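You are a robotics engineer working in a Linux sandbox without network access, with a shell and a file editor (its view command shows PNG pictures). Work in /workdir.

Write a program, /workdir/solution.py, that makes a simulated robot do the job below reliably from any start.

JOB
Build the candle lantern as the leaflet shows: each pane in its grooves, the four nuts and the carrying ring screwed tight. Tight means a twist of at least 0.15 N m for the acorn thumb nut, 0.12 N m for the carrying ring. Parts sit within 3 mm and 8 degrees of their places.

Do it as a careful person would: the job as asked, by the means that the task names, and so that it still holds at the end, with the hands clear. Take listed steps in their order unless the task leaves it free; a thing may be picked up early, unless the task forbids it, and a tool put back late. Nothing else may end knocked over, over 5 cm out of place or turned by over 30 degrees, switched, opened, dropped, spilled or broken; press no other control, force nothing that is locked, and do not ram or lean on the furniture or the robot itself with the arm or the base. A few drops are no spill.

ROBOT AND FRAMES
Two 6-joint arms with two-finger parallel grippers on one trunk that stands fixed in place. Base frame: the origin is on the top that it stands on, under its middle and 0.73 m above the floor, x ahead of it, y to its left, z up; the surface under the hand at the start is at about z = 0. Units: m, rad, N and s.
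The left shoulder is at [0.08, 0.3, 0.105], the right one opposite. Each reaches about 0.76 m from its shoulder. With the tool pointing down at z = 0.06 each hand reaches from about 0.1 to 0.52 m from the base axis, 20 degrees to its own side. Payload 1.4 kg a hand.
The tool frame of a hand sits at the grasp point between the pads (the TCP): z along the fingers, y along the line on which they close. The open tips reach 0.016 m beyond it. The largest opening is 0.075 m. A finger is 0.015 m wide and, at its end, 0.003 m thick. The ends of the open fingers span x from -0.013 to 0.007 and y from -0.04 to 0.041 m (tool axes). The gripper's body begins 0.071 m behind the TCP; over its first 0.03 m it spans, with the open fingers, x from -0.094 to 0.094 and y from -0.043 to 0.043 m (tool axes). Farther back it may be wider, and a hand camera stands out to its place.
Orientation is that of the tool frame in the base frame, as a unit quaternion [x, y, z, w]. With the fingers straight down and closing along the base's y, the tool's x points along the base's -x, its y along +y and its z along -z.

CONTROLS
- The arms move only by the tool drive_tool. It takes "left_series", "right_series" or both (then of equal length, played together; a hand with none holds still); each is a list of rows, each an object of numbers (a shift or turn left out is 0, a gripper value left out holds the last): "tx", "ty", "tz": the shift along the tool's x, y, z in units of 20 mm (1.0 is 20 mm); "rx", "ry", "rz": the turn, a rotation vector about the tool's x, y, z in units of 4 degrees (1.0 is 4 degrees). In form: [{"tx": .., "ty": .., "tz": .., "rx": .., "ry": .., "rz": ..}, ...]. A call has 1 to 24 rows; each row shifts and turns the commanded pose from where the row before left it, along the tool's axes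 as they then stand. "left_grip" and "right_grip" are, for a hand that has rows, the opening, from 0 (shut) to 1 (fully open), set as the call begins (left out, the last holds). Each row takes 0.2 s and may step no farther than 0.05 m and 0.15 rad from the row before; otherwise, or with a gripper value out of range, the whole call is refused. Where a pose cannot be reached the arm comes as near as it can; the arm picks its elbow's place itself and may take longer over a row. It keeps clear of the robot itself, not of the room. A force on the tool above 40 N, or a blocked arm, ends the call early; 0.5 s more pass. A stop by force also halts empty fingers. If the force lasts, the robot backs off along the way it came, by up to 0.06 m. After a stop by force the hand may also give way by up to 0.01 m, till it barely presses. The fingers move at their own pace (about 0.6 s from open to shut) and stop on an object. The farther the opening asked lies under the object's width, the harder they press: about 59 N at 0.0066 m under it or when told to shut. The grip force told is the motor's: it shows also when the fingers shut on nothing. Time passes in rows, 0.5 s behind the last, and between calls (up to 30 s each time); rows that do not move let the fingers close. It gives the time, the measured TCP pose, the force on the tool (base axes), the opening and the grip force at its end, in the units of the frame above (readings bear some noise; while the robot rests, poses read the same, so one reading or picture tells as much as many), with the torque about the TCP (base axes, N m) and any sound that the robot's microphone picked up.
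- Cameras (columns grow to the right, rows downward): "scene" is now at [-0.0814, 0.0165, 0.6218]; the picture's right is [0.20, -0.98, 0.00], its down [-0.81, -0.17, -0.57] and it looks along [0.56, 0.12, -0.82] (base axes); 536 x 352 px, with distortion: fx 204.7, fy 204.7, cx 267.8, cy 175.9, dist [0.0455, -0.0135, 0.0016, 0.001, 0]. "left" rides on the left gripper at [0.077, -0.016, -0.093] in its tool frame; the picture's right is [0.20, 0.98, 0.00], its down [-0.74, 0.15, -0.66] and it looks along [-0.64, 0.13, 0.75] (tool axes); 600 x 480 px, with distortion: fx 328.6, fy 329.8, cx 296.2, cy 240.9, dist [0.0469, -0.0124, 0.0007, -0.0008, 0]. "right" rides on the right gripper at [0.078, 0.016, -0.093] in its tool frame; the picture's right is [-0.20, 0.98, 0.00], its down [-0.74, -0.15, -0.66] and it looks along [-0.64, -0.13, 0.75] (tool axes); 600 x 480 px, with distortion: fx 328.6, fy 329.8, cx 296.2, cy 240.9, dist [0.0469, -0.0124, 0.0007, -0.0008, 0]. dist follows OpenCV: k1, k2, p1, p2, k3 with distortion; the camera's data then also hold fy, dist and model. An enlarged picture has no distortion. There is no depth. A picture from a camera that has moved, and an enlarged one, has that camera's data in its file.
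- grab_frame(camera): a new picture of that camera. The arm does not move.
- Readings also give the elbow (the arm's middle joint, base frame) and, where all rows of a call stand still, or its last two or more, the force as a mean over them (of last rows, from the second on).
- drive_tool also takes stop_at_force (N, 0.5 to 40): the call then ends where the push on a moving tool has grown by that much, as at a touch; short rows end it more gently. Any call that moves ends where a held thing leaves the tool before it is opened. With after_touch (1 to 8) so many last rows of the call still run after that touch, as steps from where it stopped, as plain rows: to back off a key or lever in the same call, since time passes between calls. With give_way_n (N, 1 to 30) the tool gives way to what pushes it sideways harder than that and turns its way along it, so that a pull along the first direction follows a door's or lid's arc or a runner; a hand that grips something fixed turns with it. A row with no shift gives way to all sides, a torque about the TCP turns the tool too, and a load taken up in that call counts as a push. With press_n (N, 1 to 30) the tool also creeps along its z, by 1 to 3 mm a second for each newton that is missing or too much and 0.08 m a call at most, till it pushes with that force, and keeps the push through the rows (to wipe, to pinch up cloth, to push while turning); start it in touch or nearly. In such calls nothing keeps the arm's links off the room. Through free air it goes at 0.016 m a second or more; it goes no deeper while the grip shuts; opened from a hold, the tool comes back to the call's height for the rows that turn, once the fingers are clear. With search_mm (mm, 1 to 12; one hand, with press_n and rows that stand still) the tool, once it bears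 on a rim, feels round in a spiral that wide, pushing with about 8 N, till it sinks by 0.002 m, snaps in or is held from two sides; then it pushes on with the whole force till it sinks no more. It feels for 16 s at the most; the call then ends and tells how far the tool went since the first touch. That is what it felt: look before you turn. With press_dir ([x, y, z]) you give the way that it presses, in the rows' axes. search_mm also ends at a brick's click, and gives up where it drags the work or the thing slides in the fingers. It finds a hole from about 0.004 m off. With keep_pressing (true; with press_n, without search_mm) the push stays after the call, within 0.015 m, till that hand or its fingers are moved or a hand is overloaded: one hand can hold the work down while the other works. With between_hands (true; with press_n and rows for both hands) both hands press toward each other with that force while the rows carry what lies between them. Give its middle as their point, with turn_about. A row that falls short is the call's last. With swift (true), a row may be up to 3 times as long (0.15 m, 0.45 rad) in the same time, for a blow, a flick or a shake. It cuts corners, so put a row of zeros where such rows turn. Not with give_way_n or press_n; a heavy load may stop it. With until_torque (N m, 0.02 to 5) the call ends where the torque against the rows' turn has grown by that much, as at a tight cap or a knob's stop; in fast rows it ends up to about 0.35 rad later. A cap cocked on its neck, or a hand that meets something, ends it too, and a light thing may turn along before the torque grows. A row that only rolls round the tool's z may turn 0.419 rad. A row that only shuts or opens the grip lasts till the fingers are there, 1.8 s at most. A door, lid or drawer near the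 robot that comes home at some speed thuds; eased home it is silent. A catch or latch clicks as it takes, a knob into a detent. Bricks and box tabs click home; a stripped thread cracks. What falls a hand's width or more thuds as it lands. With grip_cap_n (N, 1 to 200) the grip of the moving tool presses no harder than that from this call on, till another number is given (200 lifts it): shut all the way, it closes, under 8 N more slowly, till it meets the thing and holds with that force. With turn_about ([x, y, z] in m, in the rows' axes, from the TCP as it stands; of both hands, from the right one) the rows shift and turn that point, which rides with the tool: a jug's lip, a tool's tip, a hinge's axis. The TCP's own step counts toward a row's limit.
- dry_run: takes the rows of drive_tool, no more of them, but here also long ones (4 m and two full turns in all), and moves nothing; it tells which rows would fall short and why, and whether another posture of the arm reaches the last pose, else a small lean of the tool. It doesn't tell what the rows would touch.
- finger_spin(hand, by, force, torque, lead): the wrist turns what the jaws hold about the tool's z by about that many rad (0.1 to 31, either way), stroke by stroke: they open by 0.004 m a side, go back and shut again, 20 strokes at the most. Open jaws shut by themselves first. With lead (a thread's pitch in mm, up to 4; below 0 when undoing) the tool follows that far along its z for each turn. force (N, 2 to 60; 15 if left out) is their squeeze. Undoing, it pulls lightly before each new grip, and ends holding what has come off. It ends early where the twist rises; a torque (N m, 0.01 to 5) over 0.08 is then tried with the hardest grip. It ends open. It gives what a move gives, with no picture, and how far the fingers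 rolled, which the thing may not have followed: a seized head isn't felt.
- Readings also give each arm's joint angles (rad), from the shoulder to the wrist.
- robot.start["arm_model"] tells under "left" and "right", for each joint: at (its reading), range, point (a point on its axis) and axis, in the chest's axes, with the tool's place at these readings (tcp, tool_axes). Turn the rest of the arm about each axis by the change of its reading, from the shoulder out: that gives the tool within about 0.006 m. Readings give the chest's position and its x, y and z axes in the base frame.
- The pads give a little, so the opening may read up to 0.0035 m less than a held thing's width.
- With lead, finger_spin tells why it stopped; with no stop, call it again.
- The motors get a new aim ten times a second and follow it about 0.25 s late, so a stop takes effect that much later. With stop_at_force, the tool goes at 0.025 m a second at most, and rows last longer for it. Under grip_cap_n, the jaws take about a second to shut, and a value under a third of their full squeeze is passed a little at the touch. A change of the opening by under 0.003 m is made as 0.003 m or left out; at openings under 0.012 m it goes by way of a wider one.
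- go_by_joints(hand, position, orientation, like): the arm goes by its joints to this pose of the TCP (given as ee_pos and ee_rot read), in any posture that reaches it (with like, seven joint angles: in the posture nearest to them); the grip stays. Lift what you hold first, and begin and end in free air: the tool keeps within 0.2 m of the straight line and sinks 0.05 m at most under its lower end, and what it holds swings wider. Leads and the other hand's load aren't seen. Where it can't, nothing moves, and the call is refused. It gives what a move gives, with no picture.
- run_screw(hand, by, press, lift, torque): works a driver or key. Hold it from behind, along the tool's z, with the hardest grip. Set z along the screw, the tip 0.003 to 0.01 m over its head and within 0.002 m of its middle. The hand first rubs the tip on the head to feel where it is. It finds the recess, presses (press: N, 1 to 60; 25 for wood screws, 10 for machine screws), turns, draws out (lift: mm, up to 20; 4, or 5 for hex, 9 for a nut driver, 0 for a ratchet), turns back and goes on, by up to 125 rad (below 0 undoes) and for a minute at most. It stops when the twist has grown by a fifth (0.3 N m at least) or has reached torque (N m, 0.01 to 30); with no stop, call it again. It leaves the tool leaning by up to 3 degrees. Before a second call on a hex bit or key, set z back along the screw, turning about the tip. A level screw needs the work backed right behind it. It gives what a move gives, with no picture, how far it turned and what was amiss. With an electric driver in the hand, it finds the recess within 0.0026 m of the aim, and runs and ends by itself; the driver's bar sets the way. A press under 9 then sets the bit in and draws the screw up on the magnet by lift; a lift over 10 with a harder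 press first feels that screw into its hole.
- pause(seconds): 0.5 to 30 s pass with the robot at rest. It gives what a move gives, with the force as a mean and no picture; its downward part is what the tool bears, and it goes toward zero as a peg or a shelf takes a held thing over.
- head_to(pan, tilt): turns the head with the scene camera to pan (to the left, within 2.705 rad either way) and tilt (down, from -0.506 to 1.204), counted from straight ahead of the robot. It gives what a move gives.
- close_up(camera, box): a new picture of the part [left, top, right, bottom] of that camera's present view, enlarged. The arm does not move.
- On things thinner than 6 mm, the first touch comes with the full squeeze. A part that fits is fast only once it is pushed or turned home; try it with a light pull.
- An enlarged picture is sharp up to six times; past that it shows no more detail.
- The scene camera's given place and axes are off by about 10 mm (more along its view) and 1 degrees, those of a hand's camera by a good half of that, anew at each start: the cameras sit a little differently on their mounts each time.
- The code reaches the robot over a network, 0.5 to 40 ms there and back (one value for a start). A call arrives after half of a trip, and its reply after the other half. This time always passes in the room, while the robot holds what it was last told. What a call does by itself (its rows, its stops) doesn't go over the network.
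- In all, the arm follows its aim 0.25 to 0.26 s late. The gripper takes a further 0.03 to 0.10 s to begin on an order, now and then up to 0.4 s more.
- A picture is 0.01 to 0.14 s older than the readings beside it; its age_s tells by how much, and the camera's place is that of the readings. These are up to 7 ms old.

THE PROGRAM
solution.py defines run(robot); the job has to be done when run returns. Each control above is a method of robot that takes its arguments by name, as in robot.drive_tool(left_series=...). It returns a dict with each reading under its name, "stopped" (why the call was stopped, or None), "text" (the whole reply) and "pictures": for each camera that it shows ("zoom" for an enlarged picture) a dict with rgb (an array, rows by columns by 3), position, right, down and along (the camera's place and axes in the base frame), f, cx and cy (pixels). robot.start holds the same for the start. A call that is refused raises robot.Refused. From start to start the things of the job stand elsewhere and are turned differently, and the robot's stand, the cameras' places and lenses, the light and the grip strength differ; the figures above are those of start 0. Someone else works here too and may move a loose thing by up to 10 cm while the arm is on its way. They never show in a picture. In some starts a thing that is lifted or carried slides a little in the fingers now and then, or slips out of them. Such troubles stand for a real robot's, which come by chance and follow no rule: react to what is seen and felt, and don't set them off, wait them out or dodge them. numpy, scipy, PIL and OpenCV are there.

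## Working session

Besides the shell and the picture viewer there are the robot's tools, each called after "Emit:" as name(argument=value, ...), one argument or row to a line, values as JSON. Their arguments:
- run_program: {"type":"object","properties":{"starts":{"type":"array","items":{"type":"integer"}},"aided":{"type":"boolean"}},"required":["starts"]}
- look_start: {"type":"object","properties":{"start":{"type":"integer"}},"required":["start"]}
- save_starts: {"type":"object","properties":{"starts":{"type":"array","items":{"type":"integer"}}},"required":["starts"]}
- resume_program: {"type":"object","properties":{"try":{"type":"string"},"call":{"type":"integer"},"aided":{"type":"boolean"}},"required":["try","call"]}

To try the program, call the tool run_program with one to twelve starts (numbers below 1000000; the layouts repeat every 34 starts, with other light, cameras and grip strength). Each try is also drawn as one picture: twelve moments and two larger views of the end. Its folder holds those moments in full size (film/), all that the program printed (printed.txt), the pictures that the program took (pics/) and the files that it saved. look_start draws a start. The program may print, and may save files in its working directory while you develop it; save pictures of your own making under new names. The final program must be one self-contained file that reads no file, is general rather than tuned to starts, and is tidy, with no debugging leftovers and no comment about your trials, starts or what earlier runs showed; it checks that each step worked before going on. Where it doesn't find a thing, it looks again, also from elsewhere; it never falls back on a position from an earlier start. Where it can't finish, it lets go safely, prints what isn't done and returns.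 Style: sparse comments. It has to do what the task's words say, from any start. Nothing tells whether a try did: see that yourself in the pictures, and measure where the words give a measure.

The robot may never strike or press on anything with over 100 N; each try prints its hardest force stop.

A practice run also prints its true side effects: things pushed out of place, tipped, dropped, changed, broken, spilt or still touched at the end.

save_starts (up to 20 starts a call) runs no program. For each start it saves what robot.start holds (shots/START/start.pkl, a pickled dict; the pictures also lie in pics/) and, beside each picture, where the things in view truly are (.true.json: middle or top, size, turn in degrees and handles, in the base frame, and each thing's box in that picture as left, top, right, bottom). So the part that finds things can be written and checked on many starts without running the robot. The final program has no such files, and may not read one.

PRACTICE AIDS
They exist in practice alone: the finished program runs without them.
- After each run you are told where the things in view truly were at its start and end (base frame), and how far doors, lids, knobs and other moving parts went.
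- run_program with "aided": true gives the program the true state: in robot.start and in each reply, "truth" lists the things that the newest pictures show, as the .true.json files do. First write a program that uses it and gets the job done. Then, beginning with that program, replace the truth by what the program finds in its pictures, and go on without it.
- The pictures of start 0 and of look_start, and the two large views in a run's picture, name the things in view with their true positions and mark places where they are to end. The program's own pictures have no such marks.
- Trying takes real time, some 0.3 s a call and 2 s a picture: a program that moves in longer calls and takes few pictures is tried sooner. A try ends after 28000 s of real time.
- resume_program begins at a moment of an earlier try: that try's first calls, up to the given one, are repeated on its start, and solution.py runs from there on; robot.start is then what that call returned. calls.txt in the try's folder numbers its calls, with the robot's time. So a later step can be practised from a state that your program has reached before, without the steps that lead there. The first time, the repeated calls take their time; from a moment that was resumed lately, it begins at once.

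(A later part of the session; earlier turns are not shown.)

```bash
cd /workdir && cat src/60_bench.py src/70_handle.py
```

```text
# ------------------------------------------------------------ moving about

PARKED = np.array([2.2, 0.3, 1.2, 0.9, 0, 0])
WAITING = np.array([0.2, -0.1, 1.3, 1.3, 0, 0])
NUDGES = np.array([(0.02, 0, 0.02), (-0.01, 0.017, 0.02), (-0.01, -0.017, 0.02)])
LEVERS = np.array([0.5, 0.5, 0.45, 0.28, 0.2, 0.12])
VARIETY = np.array([1.5, 1.3, 1, 1, 1.2, 0.7])


def above(T, height):
    return shift(z=height) @ T


def cloud_of(frames):
    return np.vstack([apply(f.pose, f.shape.cloud) for f in frames])


def sampled(corners, step=0.012):
    """Joint angles along a path with these corners."""
    length = np.r_[0, np.cumsum(norm(np.diff(corners, axis=0) * LEVERS) + 1e-9)]
    at = np.union1d(np.arange(0, length[-1], step), length)
    return np.column_stack([np.interp(at, length, column) for column in np.transpose(corners)])


def free_share(starts, targets, free):
    """The share of each straight joint path that is free, from its start on."""
    counts = (norm((targets - starts) * LEVERS) / 0.012).astype(int) + 1
    reached = counts.copy()
    for stride in (5, 1):
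        path = np.repeat(np.arange(len(counts)), reached // stride)
        step = np.concatenate([np.arange(stride - 1, count, stride) for count in reached])
        if len(path):
            blocked = ~free(starts[path] + (targets - starts)[path] * ((step + 1) / counts[path])[:, None])
            np.minimum.at(reached, path[blocked], step[blocked])
    return reached / counts


def connect(ends, free, rng):
    """The corners of a free joint path, found by growing a tree of paths from either end."""
    trees = [[[end]] for end in ends]
    for _ in range(40):
        fresh, tree = trees[0][-25:], trees[1]
        goals, tips = (np.array([path[-1] for path in paths]) for paths in (fresh, tree))
        apart = cdist(goals * LEVERS, tips * LEVERS)
        some = np.argsort(apart.min(1))[:10]
        nearest = apart[some].argmin(1)
        for i, j, share in zip(some, nearest, free_share(goals[some], tips[nearest], free)):
            if share == 1:
                corners = np.array(fresh[i] + tree[j][::-1])
                return corners if np.all(corners[0] == ends[0]) else corners[::-1]
        upward = rng.uniform(0.05, 0.8, (30, 1)) * rng.normal((0, -0.4, -0.4, 0, 0, 0), 1, (30, 6))
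        targets = rng.choice(np.r_[tips, ends], 30) + upward
        nearest = cdist(targets * LEVERS, tips * LEVERS).argmin(1)
        for j, target, share in zip(nearest, targets, free_share(tips[nearest], targets, free)):
            if share > 0:
                tree.append(tree[j] + [tips[j] + 0.85 * share * (target - tips[j])])
        trees.reverse()
    return None


def shortened(corners, free):
    """The shortest free path over points of this one."""
    if len(corners) == 2:
        return corners
    points = sampled(corners, norm(np.diff(corners, axis=0) * LEVERS).sum() / 9)
    i, j = np.triu_indices(len(points), 2)
    lengths = np.triu(cdist(points * LEVERS, points * LEVERS) + 0.03, 1)
    lengths[i, j] *= free_share(points[i], points[j], free) == 1
    before, path = dijkstra(lengths, indices=0, return_predecessors=True)[1], [len(points) - 1]
    while path[0]:
        path.insert(0, before[path[0]])
    return points[path]


class Bench:
    """The robot and what it knows of the things around it."""

    def __init__(self, robot):
        self.robot = robot
        self.left, self.right = self.arms = Arm(robot, "left", 1), Arm(robot, "right", -1)
        self.head = Camera(robot, "scene", Frame("scene camera"))
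        self.mast = Frame("mast", shape=MAST)
        self.base, self.things = None, []
        self.watching = False
        self.variety = 0
        self.rng = np.random.default_rng(1)

    def other(self, arm):
        return self.right if arm is self.left else self.left

    def bodies(self):
        return self.things + [self.mast] + [b for arm in self.arms for b in arm.bodies + [arm.pedestal]]

    def obstacles(self, arm, ignore=(), with_other=True):
        other = self.other(arm)
        frames = [f for f in self.things if f not in ignore and f is not arm.load] + [self.mast]
        return np.r_[cloud_of(frames + (other.bodies if with_other else [])), apply(other.pedestal.pose, FENCE.cloud)]

    def route(self, arm, goal, gap):
        """A joint path that gains room and height as it leaves its ends."""
        points = self.obstacles(arm)
        load = arm.load and (arm.load.shape, inv(arm.hand.pose) @ arm.load.pose)
        ends = np.array([arm.q, goal])
        room, heights = np.minimum(arm.clearance(ends, points, gap, load), FAR), chain(arm.side, ends)[-1][:, 2, 3]

        def free(q):
            away = cdist(q * LEVERS, ends * LEVERS)
            good = slack(arm.side, q) > min(0.03, slack(arm.side, ends).min() - 0.001)
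            good &= chain(arm.side, q)[-1][:, 2, 3] > np.minimum((heights + 0.2 * away).min(1), 0.12) - 0.01
            needed = np.minimum((room - 0.3 * abs(room) + 0.12 * away).min(1), 0.019) - 0.001
            if good.any():
                good[good] = arm.clearance(q[good], points, gap, load) > needed[good]
            return good

        corners = connect(ends, free, self.rng)
        return None if corners is None else sampled(shortened(corners, free))

    def travel(self, arm, goal, gap=None, right_of_way=True):
        """Goes to these joint angles on a path that keeps clear of everything."""
        if norm((goal - arm.q) * LEVERS) < 0.002 and gap is None:
            return
        arm.fix = np.eye(4)
        arm.update(arm.q)
        width = max(arm.gap, gap or 0)
        path, other = self.route(arm, goal, width), self.other(arm)
        if path is None and right_of_way and not self.is_parked(other):
            self.travel(other, self.parking(other), right_of_way=False)
            path = self.route(arm, goal, width)
        if path is None:
            raise Trouble(f"the {arm.name} arm finds no free way")
        arm.lag = np.zeros(6)
        stopped = arm.play(path[1:], 0.7 if arm.load else 1.0, gap=gap)
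        if stopped:
            raise Trouble(f"the {arm.name} arm was stopped on its way: {stopped}")

    @staticmethod
    def parking(arm):
        return (WAITING if arm.load else PARKED) * [arm.side, 1, 1, 1, 1, 1]

    def is_parked(self, arm):
        return abs(arm.q - self.parking(arm)).max() < 0.1

    def park(self, arm):
        if not self.is_parked(arm):
            self.travel(arm, self.parking(arm))

    def clear_the_view(self):
        """Leaves the start pose upward, before anything is known of the table."""
        for arm in self.arms:
            t = np.linspace(0, 1, 21)[1:]
            place = flat(*arm.hand.pose[:2, 3], arm.q[0], arm.hand.pose[2, 3])
            tilt = turn(Y, -30 * DEG * np.clip(1.15 * t - 0.15, 0, 1))
            rising = arm.joints(above(place, (0.24 - place[2, 3]) * t) @ tilt @ inv(place) @ arm.hand.pose)
            arm.play(np.r_[rising, sampled([rising[-1], self.parking(arm)])])
            self.park(arm)
        self.robot.head_to(pan=0.0, tilt=1.05)
        self.head.frame.T = self.head.take().told

    def panorama(self, focal=600):
        """The table as the scene camera sees it, joined from enlarged pictures."""
        whole = self.head.take()
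        uv = np.clip(whole.project(WORKSPACE), 0, whole.size)
        low, high, tile = uv.min(0), uv.max(0), whole.size * whole.f[0] / focal * 1.1
        counts = np.ceil((high - low - 6) / (tile - 6)).astype(int)
        first = np.floor((low - whole.centre) / whole.f * focal)
        size = np.ceil((high - low) / whole.f * focal).astype(int)
        rgb = np.zeros((size[1], size[0], 3), np.uint8)
        for corner in np.column_stack(grid(*map(np.linspace, low, high - tile, counts))):
            view = self.head.take(np.r_[corner, corner + tile])
            scale = focal / view.f[0]
            matrix = np.c_[scale * np.eye(2), -scale * view.centre - first]
            (u0, v0), (u1, v1) = corner.astype(int), (corner + tile).astype(int)
            gain = np.median(whole.rgb[v0:v1, u0:u1], (0, 1)) / np.median(view.rgb, (0, 1))
            evened = np.clip(view.rgb * gain, 0, 255).astype(np.uint8)
            covered = cv2.warpAffine(np.full(evened.shape[:2], 255, np.uint8), matrix, size) == 255
            rgb[covered] = cv2.warpAffine(evened, matrix, size)[covered]
        axes = dict(zip(("right", "down", "along", "position"), view.told[:3].T))
        return View(dict(rgb=rgb, f=focal, cx=-first[0], cy=-first[1], **axes), self.head.frame)

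    def vantages(self, arm, point, distances, roll, count=8000):
        """Joint angles at which the hand camera sees the point past the fingertips."""
        offset = point - SHOULDER[arm.side][:3, 3]
        heading = np.arctan2(offset[1], offset[0]) + self.rng.uniform(-1.5, 1.5, count)
        poses = tool(heading, self.rng.uniform(-0.2, 1.7, count)) @ turn(Z, self.rng.uniform(-roll, roll, count))
        camera = poses @ arm.camera.frame.T
        ray = camera[:, :3, :3] @ unit(np.array([0, -0.33, 1]))
        poses[:, :3, 3] = point - ray * self.rng.uniform(*distances, (count, 1)) - camera[:, :3, 3]
        q = arm.joints(poses)
        return q[slack(arm.side, q) > 0.08]

    def sight(self, calibration, arm, target, doubt):
        """Fits a picture of the target, taken with the arm's camera or else the scene's, and adds it to the calibration."""
        view = (arm.camera if arm else self.head).look(apply(target.pose, target.shape.corners))
        free = {arm.hand: doubt * spread(3, 3, 3, 0.8, 0.8, 0.8)} if arm else {self.head.frame: HEAD_ERRORS}
        fit = Fit([view], [[target]], free, self.bodies())
        good = fit.quality(target) > 0.55
        log("sight", arm and arm.name, target.name, fit.quality(target), fit.x, fit=fit, keep=not good)
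        if good:
            calibration.add(arm, target, fit.information(view, target))
        fit.undo()
        if calibration.sightings:
            self.misses = calibration.solve()
        return good

    def tour(self, arm, targets, count):
        """Very different postures from which the arm sees each of the targets, the most common one first."""
        points, stops = np.vstack([self.obstacles(arm) + d for d in NUDGES]), []
        for target, wanted in ((targets[-1], count // 3), (targets[0], count), (targets[-1], count)):
            q = self.vantages(arm, apply(target.pose, [0, 0, 0.04]), (0.23, 0.36), 1.5)
            hands = arm.frames(q)[-1]
            eyes = (hands @ arm.camera.frame.T)[:, :3, 3]
            q = q[(eyes[:, 2] > 0.12) & (hands[:, 2, 3] > 0.08) & (hands[:, 0, 3] < 0.5) & (q[:, 1] > -0.6)][:1500]
            q = q[arm.clearance(q, points) > 0.022]
            while len(q) and len(stops) < wanted:
                apart = norm((q[:, None] - ([stop[0] for stop in stops] or np.median(q, 0))) * VARIETY).min(1)
                if stops and apart.max() < 0.5:
                    break
                stops.append((q[apart.argmax() if stops else apart.argmin()], target))
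        return stops

    def calibrate(self):
        self.survey()
        targets = [self.base] + self.loose("roof")
        calibration = Calibration(self.arms, self.head, targets)
        for target in targets:
            self.sight(calibration, None, target, 1)
        for arm in self.arms:
            fit = Fit([arm.camera.whole], [arm.fingers], {arm.camera.frame: ARM_ERRORS[18:] * 1.3})
            if fit.quality(*arm.fingers) > 0.6:
                calibration.add_mount(arm, fit.information(arm.camera.whole, *arm.fingers))
            else:
                fit.undo()
            stops, seen = self.tour(arm, targets, 9), 0
            while stops:
                q, target = stops.pop(np.argmin([norm((q - arm.q) * LEVERS) for q, _ in stops]) if seen else 0)
                self.travel(arm, q)
                seen += self.sight(calibration, arm, target, (4, 2.5, 2, 1.5)[min(seen, 3)])
            self.park(arm)
            if seen < 5:
                raise Trouble(f"the {arm.name} camera does not see the base")
        self.survey()

    def loose(self, name):
        return [f for f in self.things if f.name == name and (f.parent is None or f.parent.name == "rack")]

    def seated(self, name):
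        return [f for f in self.things if f.name == name and f.parent is self.base]

    def survey(self):
        """Finds the base and everything that is neither built in nor held."""
        for arm in self.arms:
            self.park(arm)
        slots = [SLOTS[np.argmin([norm((slot - f.T)[:3, 3]) for slot in SLOTS])] for f in self.loose("pane") if f.parent]
        racks = self.loose("rack")
        self.things = [f for f in self.things if f.parent is not None and f.parent.name != "rack"]
        lantern = [f for f in self.things if f.parent is self.base]
        finder = Finder(self.panorama(), [f for f in self.bodies() if f not in lantern])
        self.things += finder.find_leaflet() + [self.find_base(finder, lantern)]
        self.things += (finder.find_rack(slots if racks else SLOTS) if slots or not racks else []) or racks
        for name, count in COUNTS.items():
            missing = count - sum(f.name == name for f in self.things)
            if missing > 0:
                self.things += finder.find(name, missing)
        log("survey", {name: len(self.loose(name)) for name in COUNTS})

    def find_base(self, finder, lantern):
        view = finder.view
        if self.base is None:
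            found = finder.find("base", 1)
            if not found:
                raise Trouble("the lantern base is nowhere to be seen")
            self.base = found[0]
            Fit([view], [found], {self.head.frame: HEAD_ERRORS, self.base: freedom(self.base, 3, 2)})
            return self.base
        base, before = self.base, self.base.T
        for k in range(2):
            places = [before] if k == 0 else [T @ turn(Z, a) for _, T in finder.guesses(base.shape, turn(Z, RESTS["base"][1]), 2)
                                              for a in degrees(0, 270, 90)]
            rated = []
            for base.T in places:
                quality = finder.confirm([base] + lantern, {base: freedom(base, 3, 2)})
                rated.append((quality - 0.03 * abs(wrap(yaw_of(base.T) - yaw_of(before))), base.T))
            quality, base.T = max(rated, key=lambda item: item[0], default=(0, before))
            if quality > 0.6:
                finder.known += [base] + lantern
                return base
        base.T = before
        raise Trouble("the lantern is nowhere to be seen")
# ---------------------------------------------------------- handling parts

HOVER = 0.045
HAND_DOUBT = spread(0.8, 0.8, 0.8, 0.17, 0.17, 0.17)
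STILL = np.eye(4)[None]
ROUND = turn(Z, degrees(0, 345, 15))
FOUR_WAYS = ROUND[::6]
TWO_WAYS = ROUND[::12]


class Hold:
    """The ways to hold one kind of part: poses of the tool in the part's frame."""

    def __init__(self, grips, symmetry, width, gap, force, play):
        self.grips, self.symmetry = grips.reshape(-1, 4, 4), symmetry.reshape(-1, 4, 4)
< truncated lines 304-346 >
...of a part and each grip, the tool's poses on the way up and through the turns."""
    tools = poses[:, None, None] @ turns @ HOLDS[name].grips[:, None]
    return stacked(tools, top, 0.025).reshape(tools.shape[:2] + (-1, 4, 4))


def downward(ways):
    return ways[..., 0, 2, 2] < -np.cos(57 * DEG)


def eased(arm, poses, below=0, share=1):
    """The tool poses, pitched outward about a point this far below them where the wrist is near its limit."""
    q = arm.joints(poses)
    pivot = flat(poses[..., 0, 3], poses[..., 1, 3], q[..., 0], poses[..., 2, 3] - below)
    return pivot @ turn(Y, -share * np.clip(1.1 * (q[..., 3] - 1.35), 0, 0.5)) @ inv(pivot) @ poses


def comfort(side, q):
    """How comfortably the joints follow each way: below 0.2 not at all, 1 well."""
    score = np.minimum(slack(side, q).min(-1) / 0.3, 1.5)
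    return np.where(abs(np.diff(q, axis=-2)).max((-1, -2), initial=0) > 1, -1, score)


class Choice:
    """For each grip of a part: how easy it is for an arm at the best of some poses, and that pose."""

    def __init__(self, arm, ease, poses):
        self.arm, self.ease, self.poses = arm, ease.max(0), poses[ease.argmax(0)]


def common_grip(firsts, lasts):
    """The ease, the choices and the grip with which one arm best does both."""
    plans = []
    for first, last in zip(firsts, lasts):
        ease = np.minimum(np.minimum(first.ease, last.ease), 1) + 0.05 * last.ease * (first.ease > 0.2)
        plans.append((ease.max(), first, last, ease.argmax()))
    return max(plans, key=lambda plan: plan[0])


class Handler(Bench):
    """Picks parts up, passes them on and sets them down."""

    def ease(self, arm, ways, gap, ignore):
        """The comfort of each way, lowered where room is short."""
        q = arm.joints(ways)
        score = comfort(arm.side, q)
        good = score > 0.2
        score[~good] = 0
        if good.any():
            room = arm.clearance(q[good].reshape(-1, 6), self.obstacles(arm, ignore, False), gap, headroom=0.008)
            room = room.reshape(good.sum(), -1).min(1) / 0.012
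            score[good] = 0.9 * np.minimum(score[good], room) + 0.05 * (score[good] + room)
        return score

    def choices(self, part, poses, top=None, turns=STILL):
        """The choice of each arm for lifting the part from these poses, or for keeping it upright up to the top."""
        choices = []
        for arm in self.arms:
            ways = tool_ways(part.name, poses, top or HOVER, turns)
            if not top:
                ways[:, :, -1] = eased(arm, ways[:, :, -1])
            ease = np.zeros(ways.shape[:2])
            ease[downward(ways)] = self.ease(arm, ways[downward(ways)], HOLDS[part.name].gap, [part])
            choices.append(Choice(arm, ease * (1 - self.variety * self.rng.random(ease.shape) * (ease > 0.4)), poses))
        return choices

    def locate(self, arm, part, doubt):
        """Finds a part anew with the hand's camera; the doubt about its place is in mm."""
        points, holder = cloud_of([part]), self.other(arm)
        views = [arm.camera.look(np.vstack([points + 3 * doubt * MM * d for d in np.r_[np.eye(3), -np.eye(3)]]))]
        free = {holder.grasp: HOLDS[part.name].play} if holder.load is part else {part: freedom(part, doubt, 3)}
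        if holder.load is part and doubt > 3:
            views.append(holder.camera.look(points))
        fit = Fit(views, [[part]], {**free, arm.hand: doubt * HAND_DOUBT}, self.bodies())
        log("locate", part.name, fit.quality(part), *map(mmdeg, (fit.x * fit.sigmas).reshape(-1, 6)), fit=fit)
        if fit.quality(part, view=views[0]) < 0.55:
            fit.undo()
            raise Lost(f"the {part.name} is not where it was")
        arm.trust()
        return views[0]

    def reach(self, arm, goal, gap=None):
        """Travels to a tool pose, sending the other arm away if it is near."""
        other = self.other(arm)
        if not other.load and norm(cloud_of(other.bodies) - goal[:3, 3]).min() < 0.3:
            self.park(other)
        self.travel(arm, arm.joints(goal), gap)

    def approach(self, arm, part, grip, gap, away=above):
        """Brings the open fingers around the part by sight; tells whether they got there."""
        hover = away(part.pose @ grip, HOVER)
        self.reach(arm, eased(arm, hover) if away is above else hover, gap)
        for doubt in (4, 2):
            self.locate(arm, part, doubt)
            arm.settle(away(part.pose @ grip, 0.028), 0.0015)
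        arm.settle(part.pose @ grip, 0.0012, 2)
        log("at grip", mmdeg(to_twist(inv(part.pose @ grip) @ arm.hand.pose)))
        return norm((part.pose @ grip - arm.hand.pose)[:3, 3]) < 0.005

    def pick(self, arm, part, grip, away=above):
        if not (self.approach(arm, part, grip, HOLDS[part.name].gap, away) and self.close_on(arm, part)):
            arm.grip(HOLDS[part.name].gap)
            arm.glide(away(arm.commanded, HOVER))
            raise Lost(f"the fingers missed the {part.name}")

    def close_on(self, arm, part):
        hold = HOLDS[part.name]
        arm.grip(0, hold.force)
        log("gripped", part.name, arm.gap * 1000, arm.squeeze)
        if arm.gap < 0.0008 or np.all(abs(arm.gap + 0.0015 - hold.width) > 0.0035):
            return False
        part.attach(arm.grasp)
        part.T = shift(y=-apply(part.T, part.shape.core)[Y]) @ part.T
        arm.load, arm.held_gap = part, arm.gap
        return True

    def let_go(self, arm):
        arm.grip(HOLDS[arm.unload().name].gap)

    def rise(self, arm, height, pace=0.4):
        """Goes straight up as far as the arm can, by this height at most."""
        way = stacked(arm.commanded, height, 0.005)
        way = way[np.cumprod(slack(arm.side, arm.joints(way)) > 0.03, dtype=bool)]
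        if len(way) > 1:
            arm.follow(way, pace)

    def take(self, choice, k, part):
        """Picks up a resting part with the k-th grip, tilting it on the way up if the wrist needs that."""
        arm = choice.arm
        if arm.load is not part:
            part.put(choice.poses[k])
            self.pick(arm, part, HOLDS[part.name].grips[k])
            heights = np.linspace(0, 0.14, 29)
            way = eased(arm, above(arm.commanded, heights), arm.commanded[2, 3], ramp(heights, 0.026, HOVER))
            good = (self.ease(arm, way[:, None], arm.gap, ()) > 0.2) | (heights < 0.031)
            arm.follow(way[np.cumprod(good, dtype=bool)], 0.4)
        return arm

    def free_spots(self, part, taken):
        """Places on the table where the part keeps well away from everything, and from these points."""
        spots = table_grid(0.025)
        spots = spots[(abs(spots[:, X] - 0.31) < 0.2) & (abs(spots[:, Y]) < 0.46)]
        others = [f for f in self.things if f is not part] + [self.mast] + [arm.pedestal for arm in self.arms]
        points = np.r_[cloud_of(others)[::3], taken]
        room = (cdist(spots[:, :2], points[:, :2]) - 0.3 * np.minimum(points[:, Z], 0.15)).min(1)
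        size = norm((apply(part.pose, part.shape.corners) - apply(part.pose, part.shape.core))[:, :2]).max()
        return spots[room > min(size + 0.03, np.sort(room)[-10])]

    def relocate(self, part, least=0.2, lasts=None, taken=np.zeros((0, 3))):
        """Moves a part to a free spot from where it can go on to one of the last choices, if that is easy enough."""
        hold, spots, options = HOLDS[part.name], self.free_spots(part, taken), []
        for first in self.beginnings(part):
            for k in np.argsort(-first.ease)[:min(3, np.sum(first.ease > least))]:
                rest = RESTS[part.name][0] if first.arm.load is part else first.poses[k]
                rest = shift(*-apply(rest, part.shape.core)[:2]) @ rest
                x, y, _ = self.rng.choice(spots, 200).T
                poses = flat(x, y, self.rng.uniform(-PI, PI, len(x))) @ rest
                ease = self.ease(first.arm, stacked(poses @ hold.grips[k], HOVER, 0.025), hold.gap, [part])
                rating = np.minimum(ease, min(first.ease[k], 1)) - 0.6 * norm((poses[:, :2, 3] - (0.3, 0)) * (1, 0.5))
                options += [(rating[i], first, k, poses[i]) for i in np.argsort(-rating)[:8] if ease[i] > least]
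        best, plan = least, None
        for _, first, k, pose in sorted(options, key=lambda option: -option[0]):
            onward = common_grip(self.choices(part, pose @ hold.symmetry), lasts)[0] if lasts else 1
            if onward > best:
                best, plan = onward, (first, k, pose)
            if plan and best > (0.8 * min(1, max(last.ease.max() for last in lasts)) if lasts else 0):
                break
        log("relocate", part.name, best, plan and plan[2][:2, 3])
        if plan:
            first, k, pose = plan
            self.set_down(self.take(first, k, part), pose)
        return plan is not None

    def set_down(self, arm, pose):
        part = arm.load
        self.reach(arm, self.hand_for(arm, above(pose, HOVER)))
        arm.settle(self.hand_for(arm, above(pose, 0.008)), 0.001)
        arm.glide(self.hand_for(arm, above(pose, -0.002)), 0.1)
        self.let_go(arm)
        part.put(pose)
        self.rise(arm, HOVER)

    def meeting(self, giver, part, grip, wishes):
        """The best way to pass on a part held with this grip: rating, giver's pose, symmetry and taker's grip."""
        taker, hold = self.other(giver), HOLDS[part.name]
        way, k = grid(np.arange(len(hold.symmetry)), np.flatnonzero(wishes > 0.2))
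        grips = inv(grip) @ hold.symmetry[way] @ hold.grips[k]
        points = np.vstack([apply(T, shape.cloud) for T, shape, _ in gripper(giver.side, np.eye(4), hold.gap)])
        room = np.min([shape.nearest(T, points) for T, shape, _ in gripper(taker.side, grips, hold.gap)], 0)
        worth = np.minimum(np.minimum(wishes[k], 1), (room - 0.006) / 0.012)
        best = np.argsort(-worth - 0.2 * self.rng.random(len(k)))[:min(30, np.sum(worth > 0.2))]
        x, y, z, pitch, yaw, roll = self.rng.uniform((0.22, -0.15, 0.2, 0.6, -1.2, -1.7), (0.48, 0.15, 0.42, 2.9, 1.2, 1.7), (1200, 6)).T
        hands = flat(x, y, np.arctan2(y - 0.3 * giver.side, x - 0.06), z) @ turn(Y, pitch) @ turn(X, yaw) @ turn(Z, roll)
        ease = np.minimum(*(slack(giver.side, giver.joints(backed(hands, d))) for d in (0, HOVER))) / 0.3
        hands, ease = hands[ease > 0.5], ease[ease > 0.5, None]
        for d in (0, HOVER):
            ease = np.minimum(ease, slack(taker.side, joints_for(taker.side, backed(hands[:, None] @ grips[best], d))) / 0.4)
        rating = np.minimum(ease, worth[best]) + 0.1 * (np.minimum(ease, 1.5) + worth[best] - 2)
        things = cloud_of([f for f in self.things if f is not part] + [self.mast])
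        for i, j in zip(*np.unravel_index(np.argsort(-rating, None)[:min(40, np.sum(rating > 0.15))], rating.shape)):
            q = giver.joints(backed(hands[i], np.array([0, HOVER])))
            links = np.vstack([apply(giver.frames(q[0])[n], shape.cloud) for n, shape in ARM_LINKS.items()])
            others = taker.joints(backed(hands[i] @ grips[best[j]], np.array([0, HOVER])))
            if (giver.clearance(q, things, hold.gap, (part.shape, inv(grip))).min() > 0.02
                    and taker.clearance(others, np.r_[things, links], hold.gap).min() > 0.02):
                return rating[i, j], hands[i], hold.symmetry[way[best[j]]], k[best[j]]
        return 0, None, None, None

    def passes(self, part, firsts, lasts):
        """The best plan with one or two hand-overs: rating, first choice and grip, meetings and last choice."""
        hold, best = HOLDS[part.name], (0,)
        outward = np.clip(-hold.grips[:, 2, 2] / 0.7, 0, 1)
        tries = [(min(a.ease[k], b.ease.max(), 1) * (0.5 if a.arm is b.arm else 1), a, k, b)
                 for a in firsts for b in lasts for k in np.flatnonzero(a.ease > 0.2)]
        tries.sort(key=lambda t: -t[0] - 0.3 * outward[t[2]] - 3 * hold.grips[t[2], 2, 3])
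        for limit, first, k, last in tries[:30]:
            if 0.75 * limit < best[0]:
                continue
            arm, grip, meetings = first.arm, k, []
            for wishes in [outward, last.ease][first.arm is not last.arm:]:
                rating, *meeting, grip = self.meeting(arm, part, hold.grips[grip], wishes)
                limit, arm = min(limit, rating), self.other(arm)
                if limit <= best[0]:
                    break
                meetings.append((*meeting, grip))
            else:
                best = limit, first, k, meetings, last
        return best

    def hand_over(self, giver, hand, way, k):
        taker, part = self.other(giver), giver.load
        self.reach(giver, hand)
        part.T = part.T @ way
        self.pick(taker, part, HOLDS[part.name].grips[k], backed)
        self.let_go(giver)
        giver.glide(backed(giver.commanded, HOVER), 0.5)
        return taker

    def beginnings(self, part):
        """The choice of each arm for picking the part up; a part that is in hand stays as it is."""
        hold = HOLDS[part.name]
        if part.parent not in [arm.grasp for arm in self.arms]:
            return self.choices(part, part.pose @ hold.symmetry)
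        off = norm(to_twist(part.parent.T @ part.T @ hold.symmetry[:, None] @ hold.grips) * REACH)
        way = off.min(1).argmin()
        part.T = part.T @ hold.symmetry[way]
        return [Choice(arm, 1.0 * (off[[way]] == off.min()) * (arm.load is part), STILL) for arm in self.arms]

    def fetch(self, part, seats, top, turns=STILL):
        """Brings the part to this height over one of its seats, which are given in the base's frame."""
        firsts = self.beginnings(part)
        lasts = self.choices(part, self.base.pose @ seats, top, turns)
        ease, first, last, k = common_grip(firsts, lasts)
        possible = min(max(c.ease.max() for c in choices) for choices in (firsts, lasts))
        log("plan", part.name, ease, first.arm.name, [c.ease.max().round(2) for c in firsts + lasts])
        meetings = []
        awkward = ease < np.clip(0.5 * possible, 0.2, 0.5)
        if awkward and part.name in PASSED_BY_HAND:
            plan = self.passes(part, firsts, lasts)
            log("passes", plan[0])
            if plan[0] > max(ease, 0):
                ease, first, k, meetings, last = plan
        elif awkward and self.relocate(part, max(1.3 * ease, 0.2), lasts):
            return self.fetch(part, seats, top, turns)
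        if ease < 0.2:
            raise Trouble(f"no arm can bring the {part.name} to its place")
        arm = self.take(first, k, part)
        for hand, way, k in meetings:
            arm = self.hand_over(arm, hand, way, k)
        seat = inv(self.base.pose) @ last.poses[k]
        self.reach(arm, self.hand_for(arm, self.base.pose @ above(seat, top)))
        return arm, seat

    def hand_for(self, arm, pose):
        """The tool pose that puts the held part at this pose."""
        return pose @ inv(arm.grasp.T @ arm.load.T)
```

```bash
cd /workdir && cat src/40_arm.py src/50_detect.py
```

```text
# -------------------------------------------------------------------- arms

OPEN = 0.075
ROW_KEYS, ROW_UNITS = ("tx", "ty", "tz", "rx", "ry", "rz"), spread(20, 20, 20, 4, 4, 4)
# Standard deviations of joint offsets, joint give under weight, the shoulder's place and the camera's mount.
ARM_ERRORS = np.r_[DEG * np.array([0.7, 0.7, 0.7, 2.5, 2.5, 2.5]),
                   0, 0.002, 0.003, 0.012, 0.02, 0, spread(5, 5, 3, 0.6, 0.6, 0.6), spread(3.5, 3.5, 7, 0.5, 0.5, 0.5)]
REACH = np.array([1, 1, 0.6, 0.08, 0.08, 0.04])
HEAD_ERRORS = spread(6, 6, 12, 0.8, 0.8, 0.8)
MASSES = (1, 0.9, (0, 0, 0.13)), (2, 0.9, (-0.05, 0, 0.13)), (3, 0.75, (0, 0, 0.07)), (5, 0.7, (0, 0, 0.07))


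class Lost(Trouble):
    """A thing is not where it was thought to be."""


def gripper(side, hand, gap, headroom=0):
    """Pose, shape and safety margin of a gripper's parts; headroom is granted under the fingers."""
    fingers = [(shift(z=headroom) @ hand @ shift(y=s * gap / 2), FINGERS[s], 0) for s in (1, -1)]
    return [(hand, HANDS[side], 0.002)] + fingers


class Camera:
    def __init__(self, robot, name, frame):
        self.robot, self.name, self.frame = robot, name, frame
        self.whole = View(robot.start["pictures"][name], frame)
        self.told = self.whole.told

    def sees(self, points, border=3):
        local = apply(inv(self.frame.pose), points)
        return (local[..., 2] > 0.03) & self.whole.inside(self.whole.pixel(local), border)

    def take(self, box=None):
        if box is None:
            picture = self.robot.grab_frame(camera=self.name)["pictures"][self.name]
        else:
            picture = self.robot.close_up(camera=self.name, box=[int(b) for b in box])["pictures"]["zoom"]
        view = View(picture, self.frame)
        self.told = view.told
        return view

    def look(self, points=None):
        """A picture, enlarged as far as these points allow."""
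        seen = () if points is None else points[self.sees(points, -20)]
        if len(seen) < 2:
            return self.take()
        uv, size = self.whole.project(seen), self.whole.size
        share = max(((np.ptp(uv, axis=0) * 1.1 + 16) / size).max(), 1 / 6)
        if share > 0.8:
            return self.take()
        corner = np.clip((uv.min(0) + uv.max(0) - share * size) / 2, 0, size * (1 - share))
        return self.take(np.r_[corner, corner + share * size])


class Arm:
    """One arm. Poses are true ones as far as known; joint angles are those of the motors."""

    def __init__(self, robot, name, side):
        self.robot, self.name, self.side = robot, name, side
        self.errors = np.zeros(len(ARM_ERRORS))
        self.hand = Frame(name + " hand", shape=HANDS[side])
        self.fingers = [Frame("finger", parent=self.hand, shape=FINGERS[s]) for s in (1, -1)]
        self.links = [Frame("link", shape=shape) for shape in ARM_LINKS.values()]
        self.pedestal = Frame("pedestal", SHOULDER[side], shape=PEDESTAL)
        self.bodies = [self.hand, *self.fingers, *self.links]
        self.grasp = Frame("grasp", parent=self.hand)
        self.camera = Camera(robot, name, Frame(name + " camera", parent=self.hand))
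        self.load, self.held_gap = None, 0
        self.fix = np.eye(4)
        self.read(robot.start)
        self.mount = inv(chain(side, self.q)[-1]) @ self.camera.told
        self.camera.frame.T = self.mount
        self.aim, self.lag = self.q, np.zeros(6)

    def bend(self, q, errors):
        frames, torque = chain(self.side, q), np.zeros(np.shape(q))
        for link, mass, centre in MASSES:
            point = frames[link][..., :3, :3] @ centre + frames[link][..., :3, 3]
            for k in range(1, link + 1):
                lever, axis = point - frames[k][..., :3, 3], frames[k][..., :3, JOINT_AXES[k]]
                torque[..., k] += 9.8 * mass * (lever[..., 0] * axis[..., 1] - lever[..., 1] * axis[..., 0])
        return errors[..., :6] + errors[..., 6:12] * torque

    def seat(self, errors):
        return SHOULDER[self.side] @ from_twist(errors[..., 12:18]) @ inv(SHOULDER[self.side])

    def frames(self, q, errors=None):
        errors = self.errors if errors is None else errors
        seat = self.seat(errors)
        return [seat @ T for T in chain(self.side, q + self.bend(q, errors))]

    def joints(self, poses):
        true = joints_for(self.side, inv(self.seat(self.errors)) @ poses)
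        return true - self.bend(true - self.errors[:6], self.errors)

    def update(self, q):
        self.q = q
        frames = self.frames(q)
        self.hand.T = self.fix @ frames[-1]
        for link, k in zip(self.links, ARM_LINKS):
            link.T = frames[k]

    def read(self, reply):
        pose = shift(*reply[self.name + "_ee_pos"])
        pose[:3, :3] = Rotation.from_quat(reply[self.name + "_ee_rot"]).as_matrix()
        self.update(joints_for(self.side, pose))
        self.gap = reply[self.name + "_finger_gap"]
        self.squeeze = reply[self.name + "_finger_force"]
        self.force = np.array(reply[self.name + "_ft_force"])
        self.torque = np.array(reply[self.name + "_ft_torque"])
        for finger, side in zip(self.fingers, (1, -1)):
            finger.T = shift(y=side * self.gap / 2)

    def snapshot(self, points):
        """A view that stays where it was taken when the arm moves on."""
        view = self.camera.look(points)
        view.frame = Frame("eye", self.camera.frame.pose)
        return view

    def trust(self):
        """Keeps what a fit found for the hand's pose, until the arm travels on."""
        self.fix = self.hand.T @ inv(self.frames(self.q)[-1])

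    def unload(self):
        part, self.load = self.load, None
        if part.parent is self.grasp:
            part.attach(None)
        self.grasp.T = np.eye(4)
        return part

    def send(self, path, gap=None, **options):
        """Plays one row for each set of joint angles; tells whether the call was stopped."""
        for first in range(0, len(path), 24):
            part = path[first:first + 24]
            pose, rows = chain(self.side, self.aim)[-1], []
            for goal in chain(self.side, np.array(part))[-1]:
                step = to_twist(inv(pose) @ goal).round(4)  # the controller's resolution
                rows.append(dict(zip(ROW_KEYS, (step / ROW_UNITS).tolist())))
                pose = pose @ from_twist(step)
            options[self.name + "_series"] = rows
            if gap is not None:
                options[self.name + "_grip"] = float(np.clip(gap / OPEN, 0, 1))
            reply = self.robot.drive_tool(**options)
            self.read(reply)
            stopped = reply["stopped"] or ("out of reach" in reply["text"] and "out of reach")
            self.aim = self.q if stopped else joints_for(self.side, pose)
            if self.load and (self.gap < self.held_gap - 0.0025 or self.squeeze < 0.5):
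                raise Lost(f"the {self.unload().name} slipped out of the fingers")
            if stopped:
                return stopped
        return None

    def play(self, path, pace=1.0, **options):
        """Follows a dense joint path with a soft start and end."""
        path = np.r_[[self.aim], path]
        poses = chain(self.side, path)[-1]
        steps = to_twist(inv(poses[:-1]) @ poses[1:])
        length = np.max([norm(steps[:, :3]) / 0.045, norm(steps[:, 3:]) / 0.135, abs(np.diff(path, axis=0)).max(1) / 0.2], 0)
        length = np.r_[0, np.cumsum(length / pace + 1e-9)]
        count = int(length[-1] + min(1.5, 2 * length[-1])) + 1
        share = np.minimum(1, (np.minimum(np.arange(count), np.arange(count)[::-1]) + 1) / 2.6)
        while share.max() / share.sum() * length[-1] > 1:
            share = np.insert(share, len(share) // 2, 1)
        at = np.cumsum(share) / share.sum() * length[-1]
        return self.send(np.column_stack([np.interp(at, length, column) for column in path.T]), **options)

    def follow(self, poses, pace=0.3, **options):
        return self.play(self.joints(inv(self.fix) @ poses) + self.lag, pace, **options)

    @property
    def commanded(self):
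        return self.fix @ self.frames(self.aim - self.lag)[-1]

    def glide(self, goal, pace=0.3, **options):
        """Moves the tool straight to the goal."""
        return self.follow(between(self.commanded, goal, np.linspace(0, 1, 21)[1:]), pace, **options)

    def settle(self, goal, within=0.0008, tries=3, tips=None):
        """Goes to the goal through free air and makes up for friction and sag; tips are points in the tool's frame."""
        if norm(to_twist(inv(goal) @ self.commanded) * REACH) > within / 2:
            self.glide(goal)
        for attempt in range(tries):
            miss = norm(to_twist(inv(goal) @ self.hand.pose) * REACH)
            log("settle", self.name, mmdeg(to_twist(inv(goal) @ self.hand.pose)), self.lag * 1000)
            if tips is not None:
                miss = max(miss / 3, norm((apply(goal, tips) - apply(self.hand.pose, tips))[:, :2]).max())
            if miss < within:
                break
            self.lag += (0.9 if miss > 0.002 else 0.55) * (self.aim - self.q - self.lag)
            self.send([self.joints(inv(self.fix) @ goal) + self.lag])

    def grip(self, gap, force=200, rows=2):
        self.send(np.tile(self.aim, (rows, 1)), gap, grip_cap_n=force)

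    def clearance(self, q, points, gap=None, load=None, headroom=0):
        """How far the arm keeps from the points, the table and itself; load is a shape and its pose in the hand."""
        frames = self.frames(q)
        ends = gripper(self.side, frames[-1], self.gap if gap is None else gap, headroom)
        if load is not None:
            ends.append((frames[-1] @ load[1], load[0], 0))
        with_pedestal = np.r_[points, apply(self.pedestal.pose, FENCE.cloud)]
        room = [shape.nearest(frames[k], points) - 0.008 for k, shape in ARM_LINKS.items()]
        room = [np.min(room, 0) * FAR / (FAR - 0.008)]
        for T, shape, margin in ends:
            corners = apply(T, shape.corners)
            room += [shape.nearest(T, with_pedestal) - margin, corners[..., 2].min(1) - margin,
                     ARM_LINKS[1].distance(apply(inv(frames[1]), corners)).min(1) * 1.2 - 0.005]
        room += [apply(frames[k], ARM_LINKS[k].corners)[..., 2].min(1) - 0.02 for k in (2, 3)]
        return np.min(room, 0)


class Calibration:
    """Finds the errors of the arms and of the scene camera from sightings of things that stand on the table."""

    def __init__(self, arms, head, targets):
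        self.arms, self.head, self.targets = arms, head, targets
        self.sightings, self.mounts = [], []
        self.head_error = np.zeros(6)

    @staticmethod
    def weight(information, floor):
        return np.linalg.cholesky(np.linalg.inv(np.linalg.inv(information + np.eye(6)) + np.diag(floor ** 2))).T

    def add_mount(self, arm, information):
        self.mounts.append((arm, arm.camera.frame.T, self.weight(information, spread(0.2, 0.2, 0.5, 0.1, 0.1, 0.1))))

    def add(self, arm, target, information):
        """Notes where a camera (the scene's without an arm) was fitted to be, relative to a target."""
        camera = arm.camera if arm else self.head
        self.sightings.append((arm, arm.q if arm else None, self.targets.index(target), inv(target.pose) @ camera.frame.pose,
                               self.weight(information, spread(0.4, 0.4, 0.5, 0.08, 0.08, 0.08))))

    def split(self, x):
        n = len(ARM_ERRORS)
        return {arm: x[..., k * n:k * n + n] for k, arm in enumerate(self.arms)}, x[..., 2 * n:2 * n + 6], x[..., 2 * n + 6:]

    def misses(self, x):
        errors, head, places = self.split(x)
        targets = flat(places[:, 0::3], places[:, 1::3], places[:, 2::3])
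        out = []
        for owner in (*self.arms, None):
            some = [s for s in self.sightings if s[0] is owner]
            if not some:
                continue
            _, q, place, seen, weight = map(np.array, zip(*some))
            if owner:
                e = errors[owner]
                camera = owner.frames(q, e[:, None])[-1] @ (owner.mount @ from_twist(e[:, 18:]))[:, None]
            else:
                camera = (self.head.told @ from_twist(head))[:, None]
            out.append((weight @ to_twist(inv(targets[:, place] @ seen) @ camera)[..., None])[..., 0])
        for arm, seen, weight in self.mounts:
            out.append((to_twist(inv(seen) @ arm.mount @ from_twist(errors[arm][:, 18:])) @ weight.T)[:, None])
        return np.concatenate(out, 1)

    def solve(self):
        places = np.ravel([(*f.T[:2, 3], yaw_of(f.T)) for f in self.targets])
        sigma = np.r_[ARM_ERRORS, ARM_ERRORS, HEAD_ERRORS, np.tile([0.05, 0.05, 0.3], len(self.targets))]
        x = np.concatenate([arm.errors for arm in self.arms] + [self.head_error, places])
        mean = np.r_[np.zeros(len(x) - len(places)), places]
        for tolerance in (100, 20, 5, 4):
            misses = self.misses(x + np.r_[np.zeros((1, len(x))), np.diag(sigma * 1e-3)])
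            trust = 1 / np.sqrt(1 + np.sum(misses[0] ** 2, 1, keepdims=True) / tolerance ** 2)
            J = ((misses[1:] - misses[0]) * trust * 1e3).reshape(len(x), -1)
            gradient = J @ (misses[0] * trust).ravel() + (x - mean) / np.maximum(sigma, 1e-9)
            x = x - sigma * np.linalg.solve(J @ J.T + np.eye(len(x)), gradient)
        errors, self.head_error, places = self.split(x)
        for target, place in zip(self.targets, places.reshape(-1, 3)):
            target.T = flat(*place)
        self.head.frame.T = self.head.told @ from_twist(self.head_error)
        for arm in self.arms:
            arm.errors, arm.fix = errors[arm], np.eye(4)
            arm.camera.frame.T = arm.mount @ from_twist(arm.errors[18:])
            arm.update(arm.q)
        return norm(misses[0])
# ----------------------------------------------------------- finding things

WORKSPACE = np.array(list(itertools.product((-0.1, 0.66), (-0.66, 0.66), (0, 0.1))))
LYING = shift(-POST_LENGTH / 2, 0, POST_HALF) @ turn(Y, PI / 2) @ turn(Z, PI)
IN_SLOT = spread(0.7, 0.4, 0.1, 2.5, 0.2, 0.3)
COUNTS = {"roof": 1, "pane": 4, "post": 4, "socket": 1, "candle": 1, "ring": 1, "nut": 4}
# How each part can stand on the table, and the turns that change its look.
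RESTS = {"base": (np.eye(4), degrees(0, 85, 5)), "roof": (np.eye(4), degrees(0, 85, 5)),
         "post": (LYING, degrees(-90, 85, 5)),
         "socket": (np.eye(4), [0]), "candle": (np.eye(4), [0]), "nut": (np.eye(4), [0]),
         "ring": (np.eye(4), degrees(0, 165, 15)), "rack": (np.eye(4), degrees(0, 355, 5)),
         "pane": (np.eye(4), degrees(0, 175, 5))}


def table_grid(step):
    return np.column_stack(grid(*(np.arange(WORKSPACE[0, k], WORKSPACE[-1, k], step) for k in (X, Y)), [0.0]))


def quadratic(u, v):
    return np.stack([1 + 0 * u, u, v, u * u, u * v, v * v], -1)


def freedom(part, mm, deg):
    """Standard deviations of the pose of a part that rests on the table."""
    up = abs(part.pose[2, :3]) > 0.7
    sigma = np.r_[np.where(up, 0.1, mm) * MM, np.where(up, deg, 0.1) * DEG]
    if part.name == "pane":
        sigma[3] = 2.5 * DEG
    return sigma


class Finder:
    """Looks for parts in one view by their colour and outline."""

    def __init__(self, view, known):
        self.view, self.known = view, list(known)
        logs = np.log(cv2.GaussianBlur(view.rgb.astype(np.float32), (0, 0), 0.8) + 10)
        floor = self.in_sight(table_grid(0.01))
        if len(floor) < 20:
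            raise Trouble("the table is out of sight")
        uv = view.project(floor)
        seen, terms = view.sample(uv[None], logs)[0], quadratic(*(uv / view.size - 0.5).T)
        off = seen - np.median(seen, 0)
        for tolerance in (0.2, 0.12, 0.1):
            weighted = terms.T / (1 + np.sum(off ** 2, 1) / tolerance ** 2) ** 2
            surface = np.linalg.solve(weighted @ terms + np.diag([0, 1, 1, 3, 3, 3]), weighted @ seen)
            off = seen - terms @ surface
        table = quadratic(*np.meshgrid(*[np.linspace(-0.5, 0.5, 40)] * 2)) @ surface
        r, g, b = np.moveaxis(logs - cv2.resize(table.astype(np.float32), view.size), 2, 0)
        light, red, yellow = (r + g + b) / 3, r - g, g - b
        self.maps = {DARK: ramp(-light, 0, 0.35) * ramp(-yellow, 0.02, 0.11),
                     COPPER: ramp(red, 0.12, 0.26) * ramp(red - yellow, -0.08, 0.04),
                     BRASS: ramp(yellow, 0.08, 0.24) * ramp(yellow - red, -0.05, 0.07),
                     WAX: ramp(light - 2 * red, 0.1, 0.3) * ramp(-red, -0.02, 0.03)}
        self.maps[AMBER] = self.maps[BRASS]

    @property
    def eye(self):
        return self.view.frame.pose[:3, 3]

    def in_sight(self, points, image=None):
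        local = apply(inv(self.view.frame.pose), points)
        uv = self.view.pixel(local)
        keep = (local[:, 2] > 0.04) & self.view.inside(uv)
        if image is not None:
            keep[keep] = image[tuple(np.rint(uv[keep]).astype(int).T[::-1])] > 0.35
        points, solids = points[keep], Solids(self.known, self.known, None)
        first = [solids.cast(self.eye, part)[0] for part in np.array_split(points, len(points) // 1500 + 1)]
        return points[np.concatenate(first) > norm(points - self.eye)]

    def guesses(self, shape, rests, count):
        """The poses at which the picture best shows the shape's material inside its outline and none outside."""
        stuff, anchor = shape.stuff[0], shape.core
        image, size = self.maps[stuff], norm(np.ptp(shape.corners, axis=0))
        step = np.clip(size / 40, 0.0015, 0.004)
        seeds = self.in_sight(table_grid(step) + [0, 0, apply(rests[0], anchor)[2]], cv2.blur(image, (5, 5)))
        cells = np.unique(np.floor(seeds / 0.06), axis=0, return_inverse=True)[1].ravel()
        found = []
        for cell in np.unique(cells):
            points = seeds[cells == cell]
            if len(points) < 6:
                continue
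            middle, uv = points.mean(0), np.rint(self.view.project(points)).astype(np.int32)
            for rest in rests:
                body = Frame("guess", shift(*middle - apply(rest, anchor)) @ rest, shape=shape)
                bands = self.bands(body, max(step, 0.0018)) - self.view.project(middle)
                index = np.clip(uv[:, None, None] + np.rint(bands).astype(np.int32), 0, self.view.size - 1)
                score = image[index[..., 1], index[..., 0]].mean(2) @ [1, -1]
                found.append((score.max(), shift(*points[score.argmax()] - middle) @ body.T))
        best = []
        for score, T in sorted(found, key=lambda item: -item[0]):
            if score > 0.3 and len(best) < count and all(norm(apply(T, anchor) - apply(B, anchor)) > 0.018 for _, B in best):
                best.append((score, T))
        return best

    def bands(self, body, width):
        rows, _, faint = visible_outline(body, self.eye, Solids([body], clear=None))
        rows = rows[(rows[:, 9] == body.shape.stuff[0]) & ~faint]
        if body.shape.stuff[0] == WAX:  # in the shade it looks like the table
            height = apply(body.T, rows[:, :3])[:, 2]
            rows = rows[height > 0.45 * height.max()]
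        rows = rows[np.linspace(0, len(rows) - 1, 50).astype(int)]
        points, R = apply(body.T, rows[:, :3]), body.T[:3, :3]
        across = unit(np.cross(rows[:, 3:6] @ R.T, points - self.eye))
        across *= width * np.sign(np.sum(across * (rows[:, 6:9] @ R.T), 1))[:, None]
        return self.view.project(np.array([points - across, points + across]))

    def confirm(self, parts, free):
        fit = Fit([self.view], [parts], free, self.known, [1])
        return fit.quality(*parts)

    def find(self, name, count):
        """Up to count parts of this kind, besides the known things."""
        rest, yaws = RESTS[name]
        rated = []
        for score, T in self.guesses(SHAPES[name], turn(Z, yaws) @ rest, count + 3):
            part = Frame(name, T, shape=SHAPES[name])
            quality = self.confirm([part], {part: freedom(part, 3, 4)})
            log("guess", name, score, quality, part.T[:2, 3])
            if quality > 0.5 and score + quality > 1.15:
                rated.append((score + quality, part))
        parts = []
        for _, part in sorted(rated, key=lambda item: -item[0]):
            inner = apply(part.T, part.shape.core)
            if len(parts) < count and all(f.shape.distance(apply(inv(f.pose), inner)) > 0.003 for f in self.known):
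                parts.append(part)
                self.known.append(part)
        return parts

    def find_rack(self, slots):
        """The rack, by the panes that stand in these slots, and those panes."""
        loaded = Shape()
        for T in slots:
            loaded.solid(apply(T, SHAPES["pane"].corners), AMBER, cloud=False)
        loaded.solid(SHAPES["rack"].corners, WOOD, False, False)
        best, found = 1.0, []
        for score, T in self.guesses(loaded, turn(Z, RESTS["rack"][1]), 3):
            rack = Frame("rack", T, shape=SHAPES["rack"])
            panes = [Frame("pane", slot, rack, SHAPES["pane"]) for slot in slots]
            free = {rack: freedom(rack, 4, 3), **{pane: IN_SLOT for pane in panes}}
            quality = self.confirm([rack] + panes, free)
            log("guess", "rack", score, quality, rack.T[:2, 3])
            if score + quality > best:
                best, found = score + quality, [rack] + panes
        self.known += found
        return found

    def find_leaflet(self):
        """A wall that rises from the near edge of the big white sheet."""
        white = cv2.morphologyEx(np.uint8(self.maps[WAX] > 0.5), cv2.MORPH_CLOSE, np.ones((7, 7)))
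        points = table_grid(0.004)
        points = self.in_sight(points[points[:, 0] > 0.4], cv2.morphologyEx(white, cv2.MORPH_OPEN, np.ones((9, 9))))
        edge = np.array([points[points[:, 1] == y][0] for y in np.unique(points[:, 1])])
        if len(edge) < 25:
            return []
        a, b = edge[:-20], edge[20:]
        normals = unit(np.cross(b - a, [0, 0, 1]))
        on_line = abs(np.einsum("kij,kj->ki", edge - a[:, None], normals)) < 0.005
        k = on_line.sum(1).argmax()
        ends = edge[on_line[k]][[0, -1]]
        half = norm(ends[1] - ends[0]) / 2 + 0.015
        corners = [(x + 0.15 * z, y, z) for x in (0, 0.1) for y in (-half, half) for z in (0, 0.3)]
        pose = flat(*ends.mean(0)[:2], np.arctan2(normals[k, 1], normals[k, 0]))
        self.known.append(Frame("leaflet", pose, shape=Shape().solid(corners, PAPER, outline=False)))
        return self.known[-1:]
```

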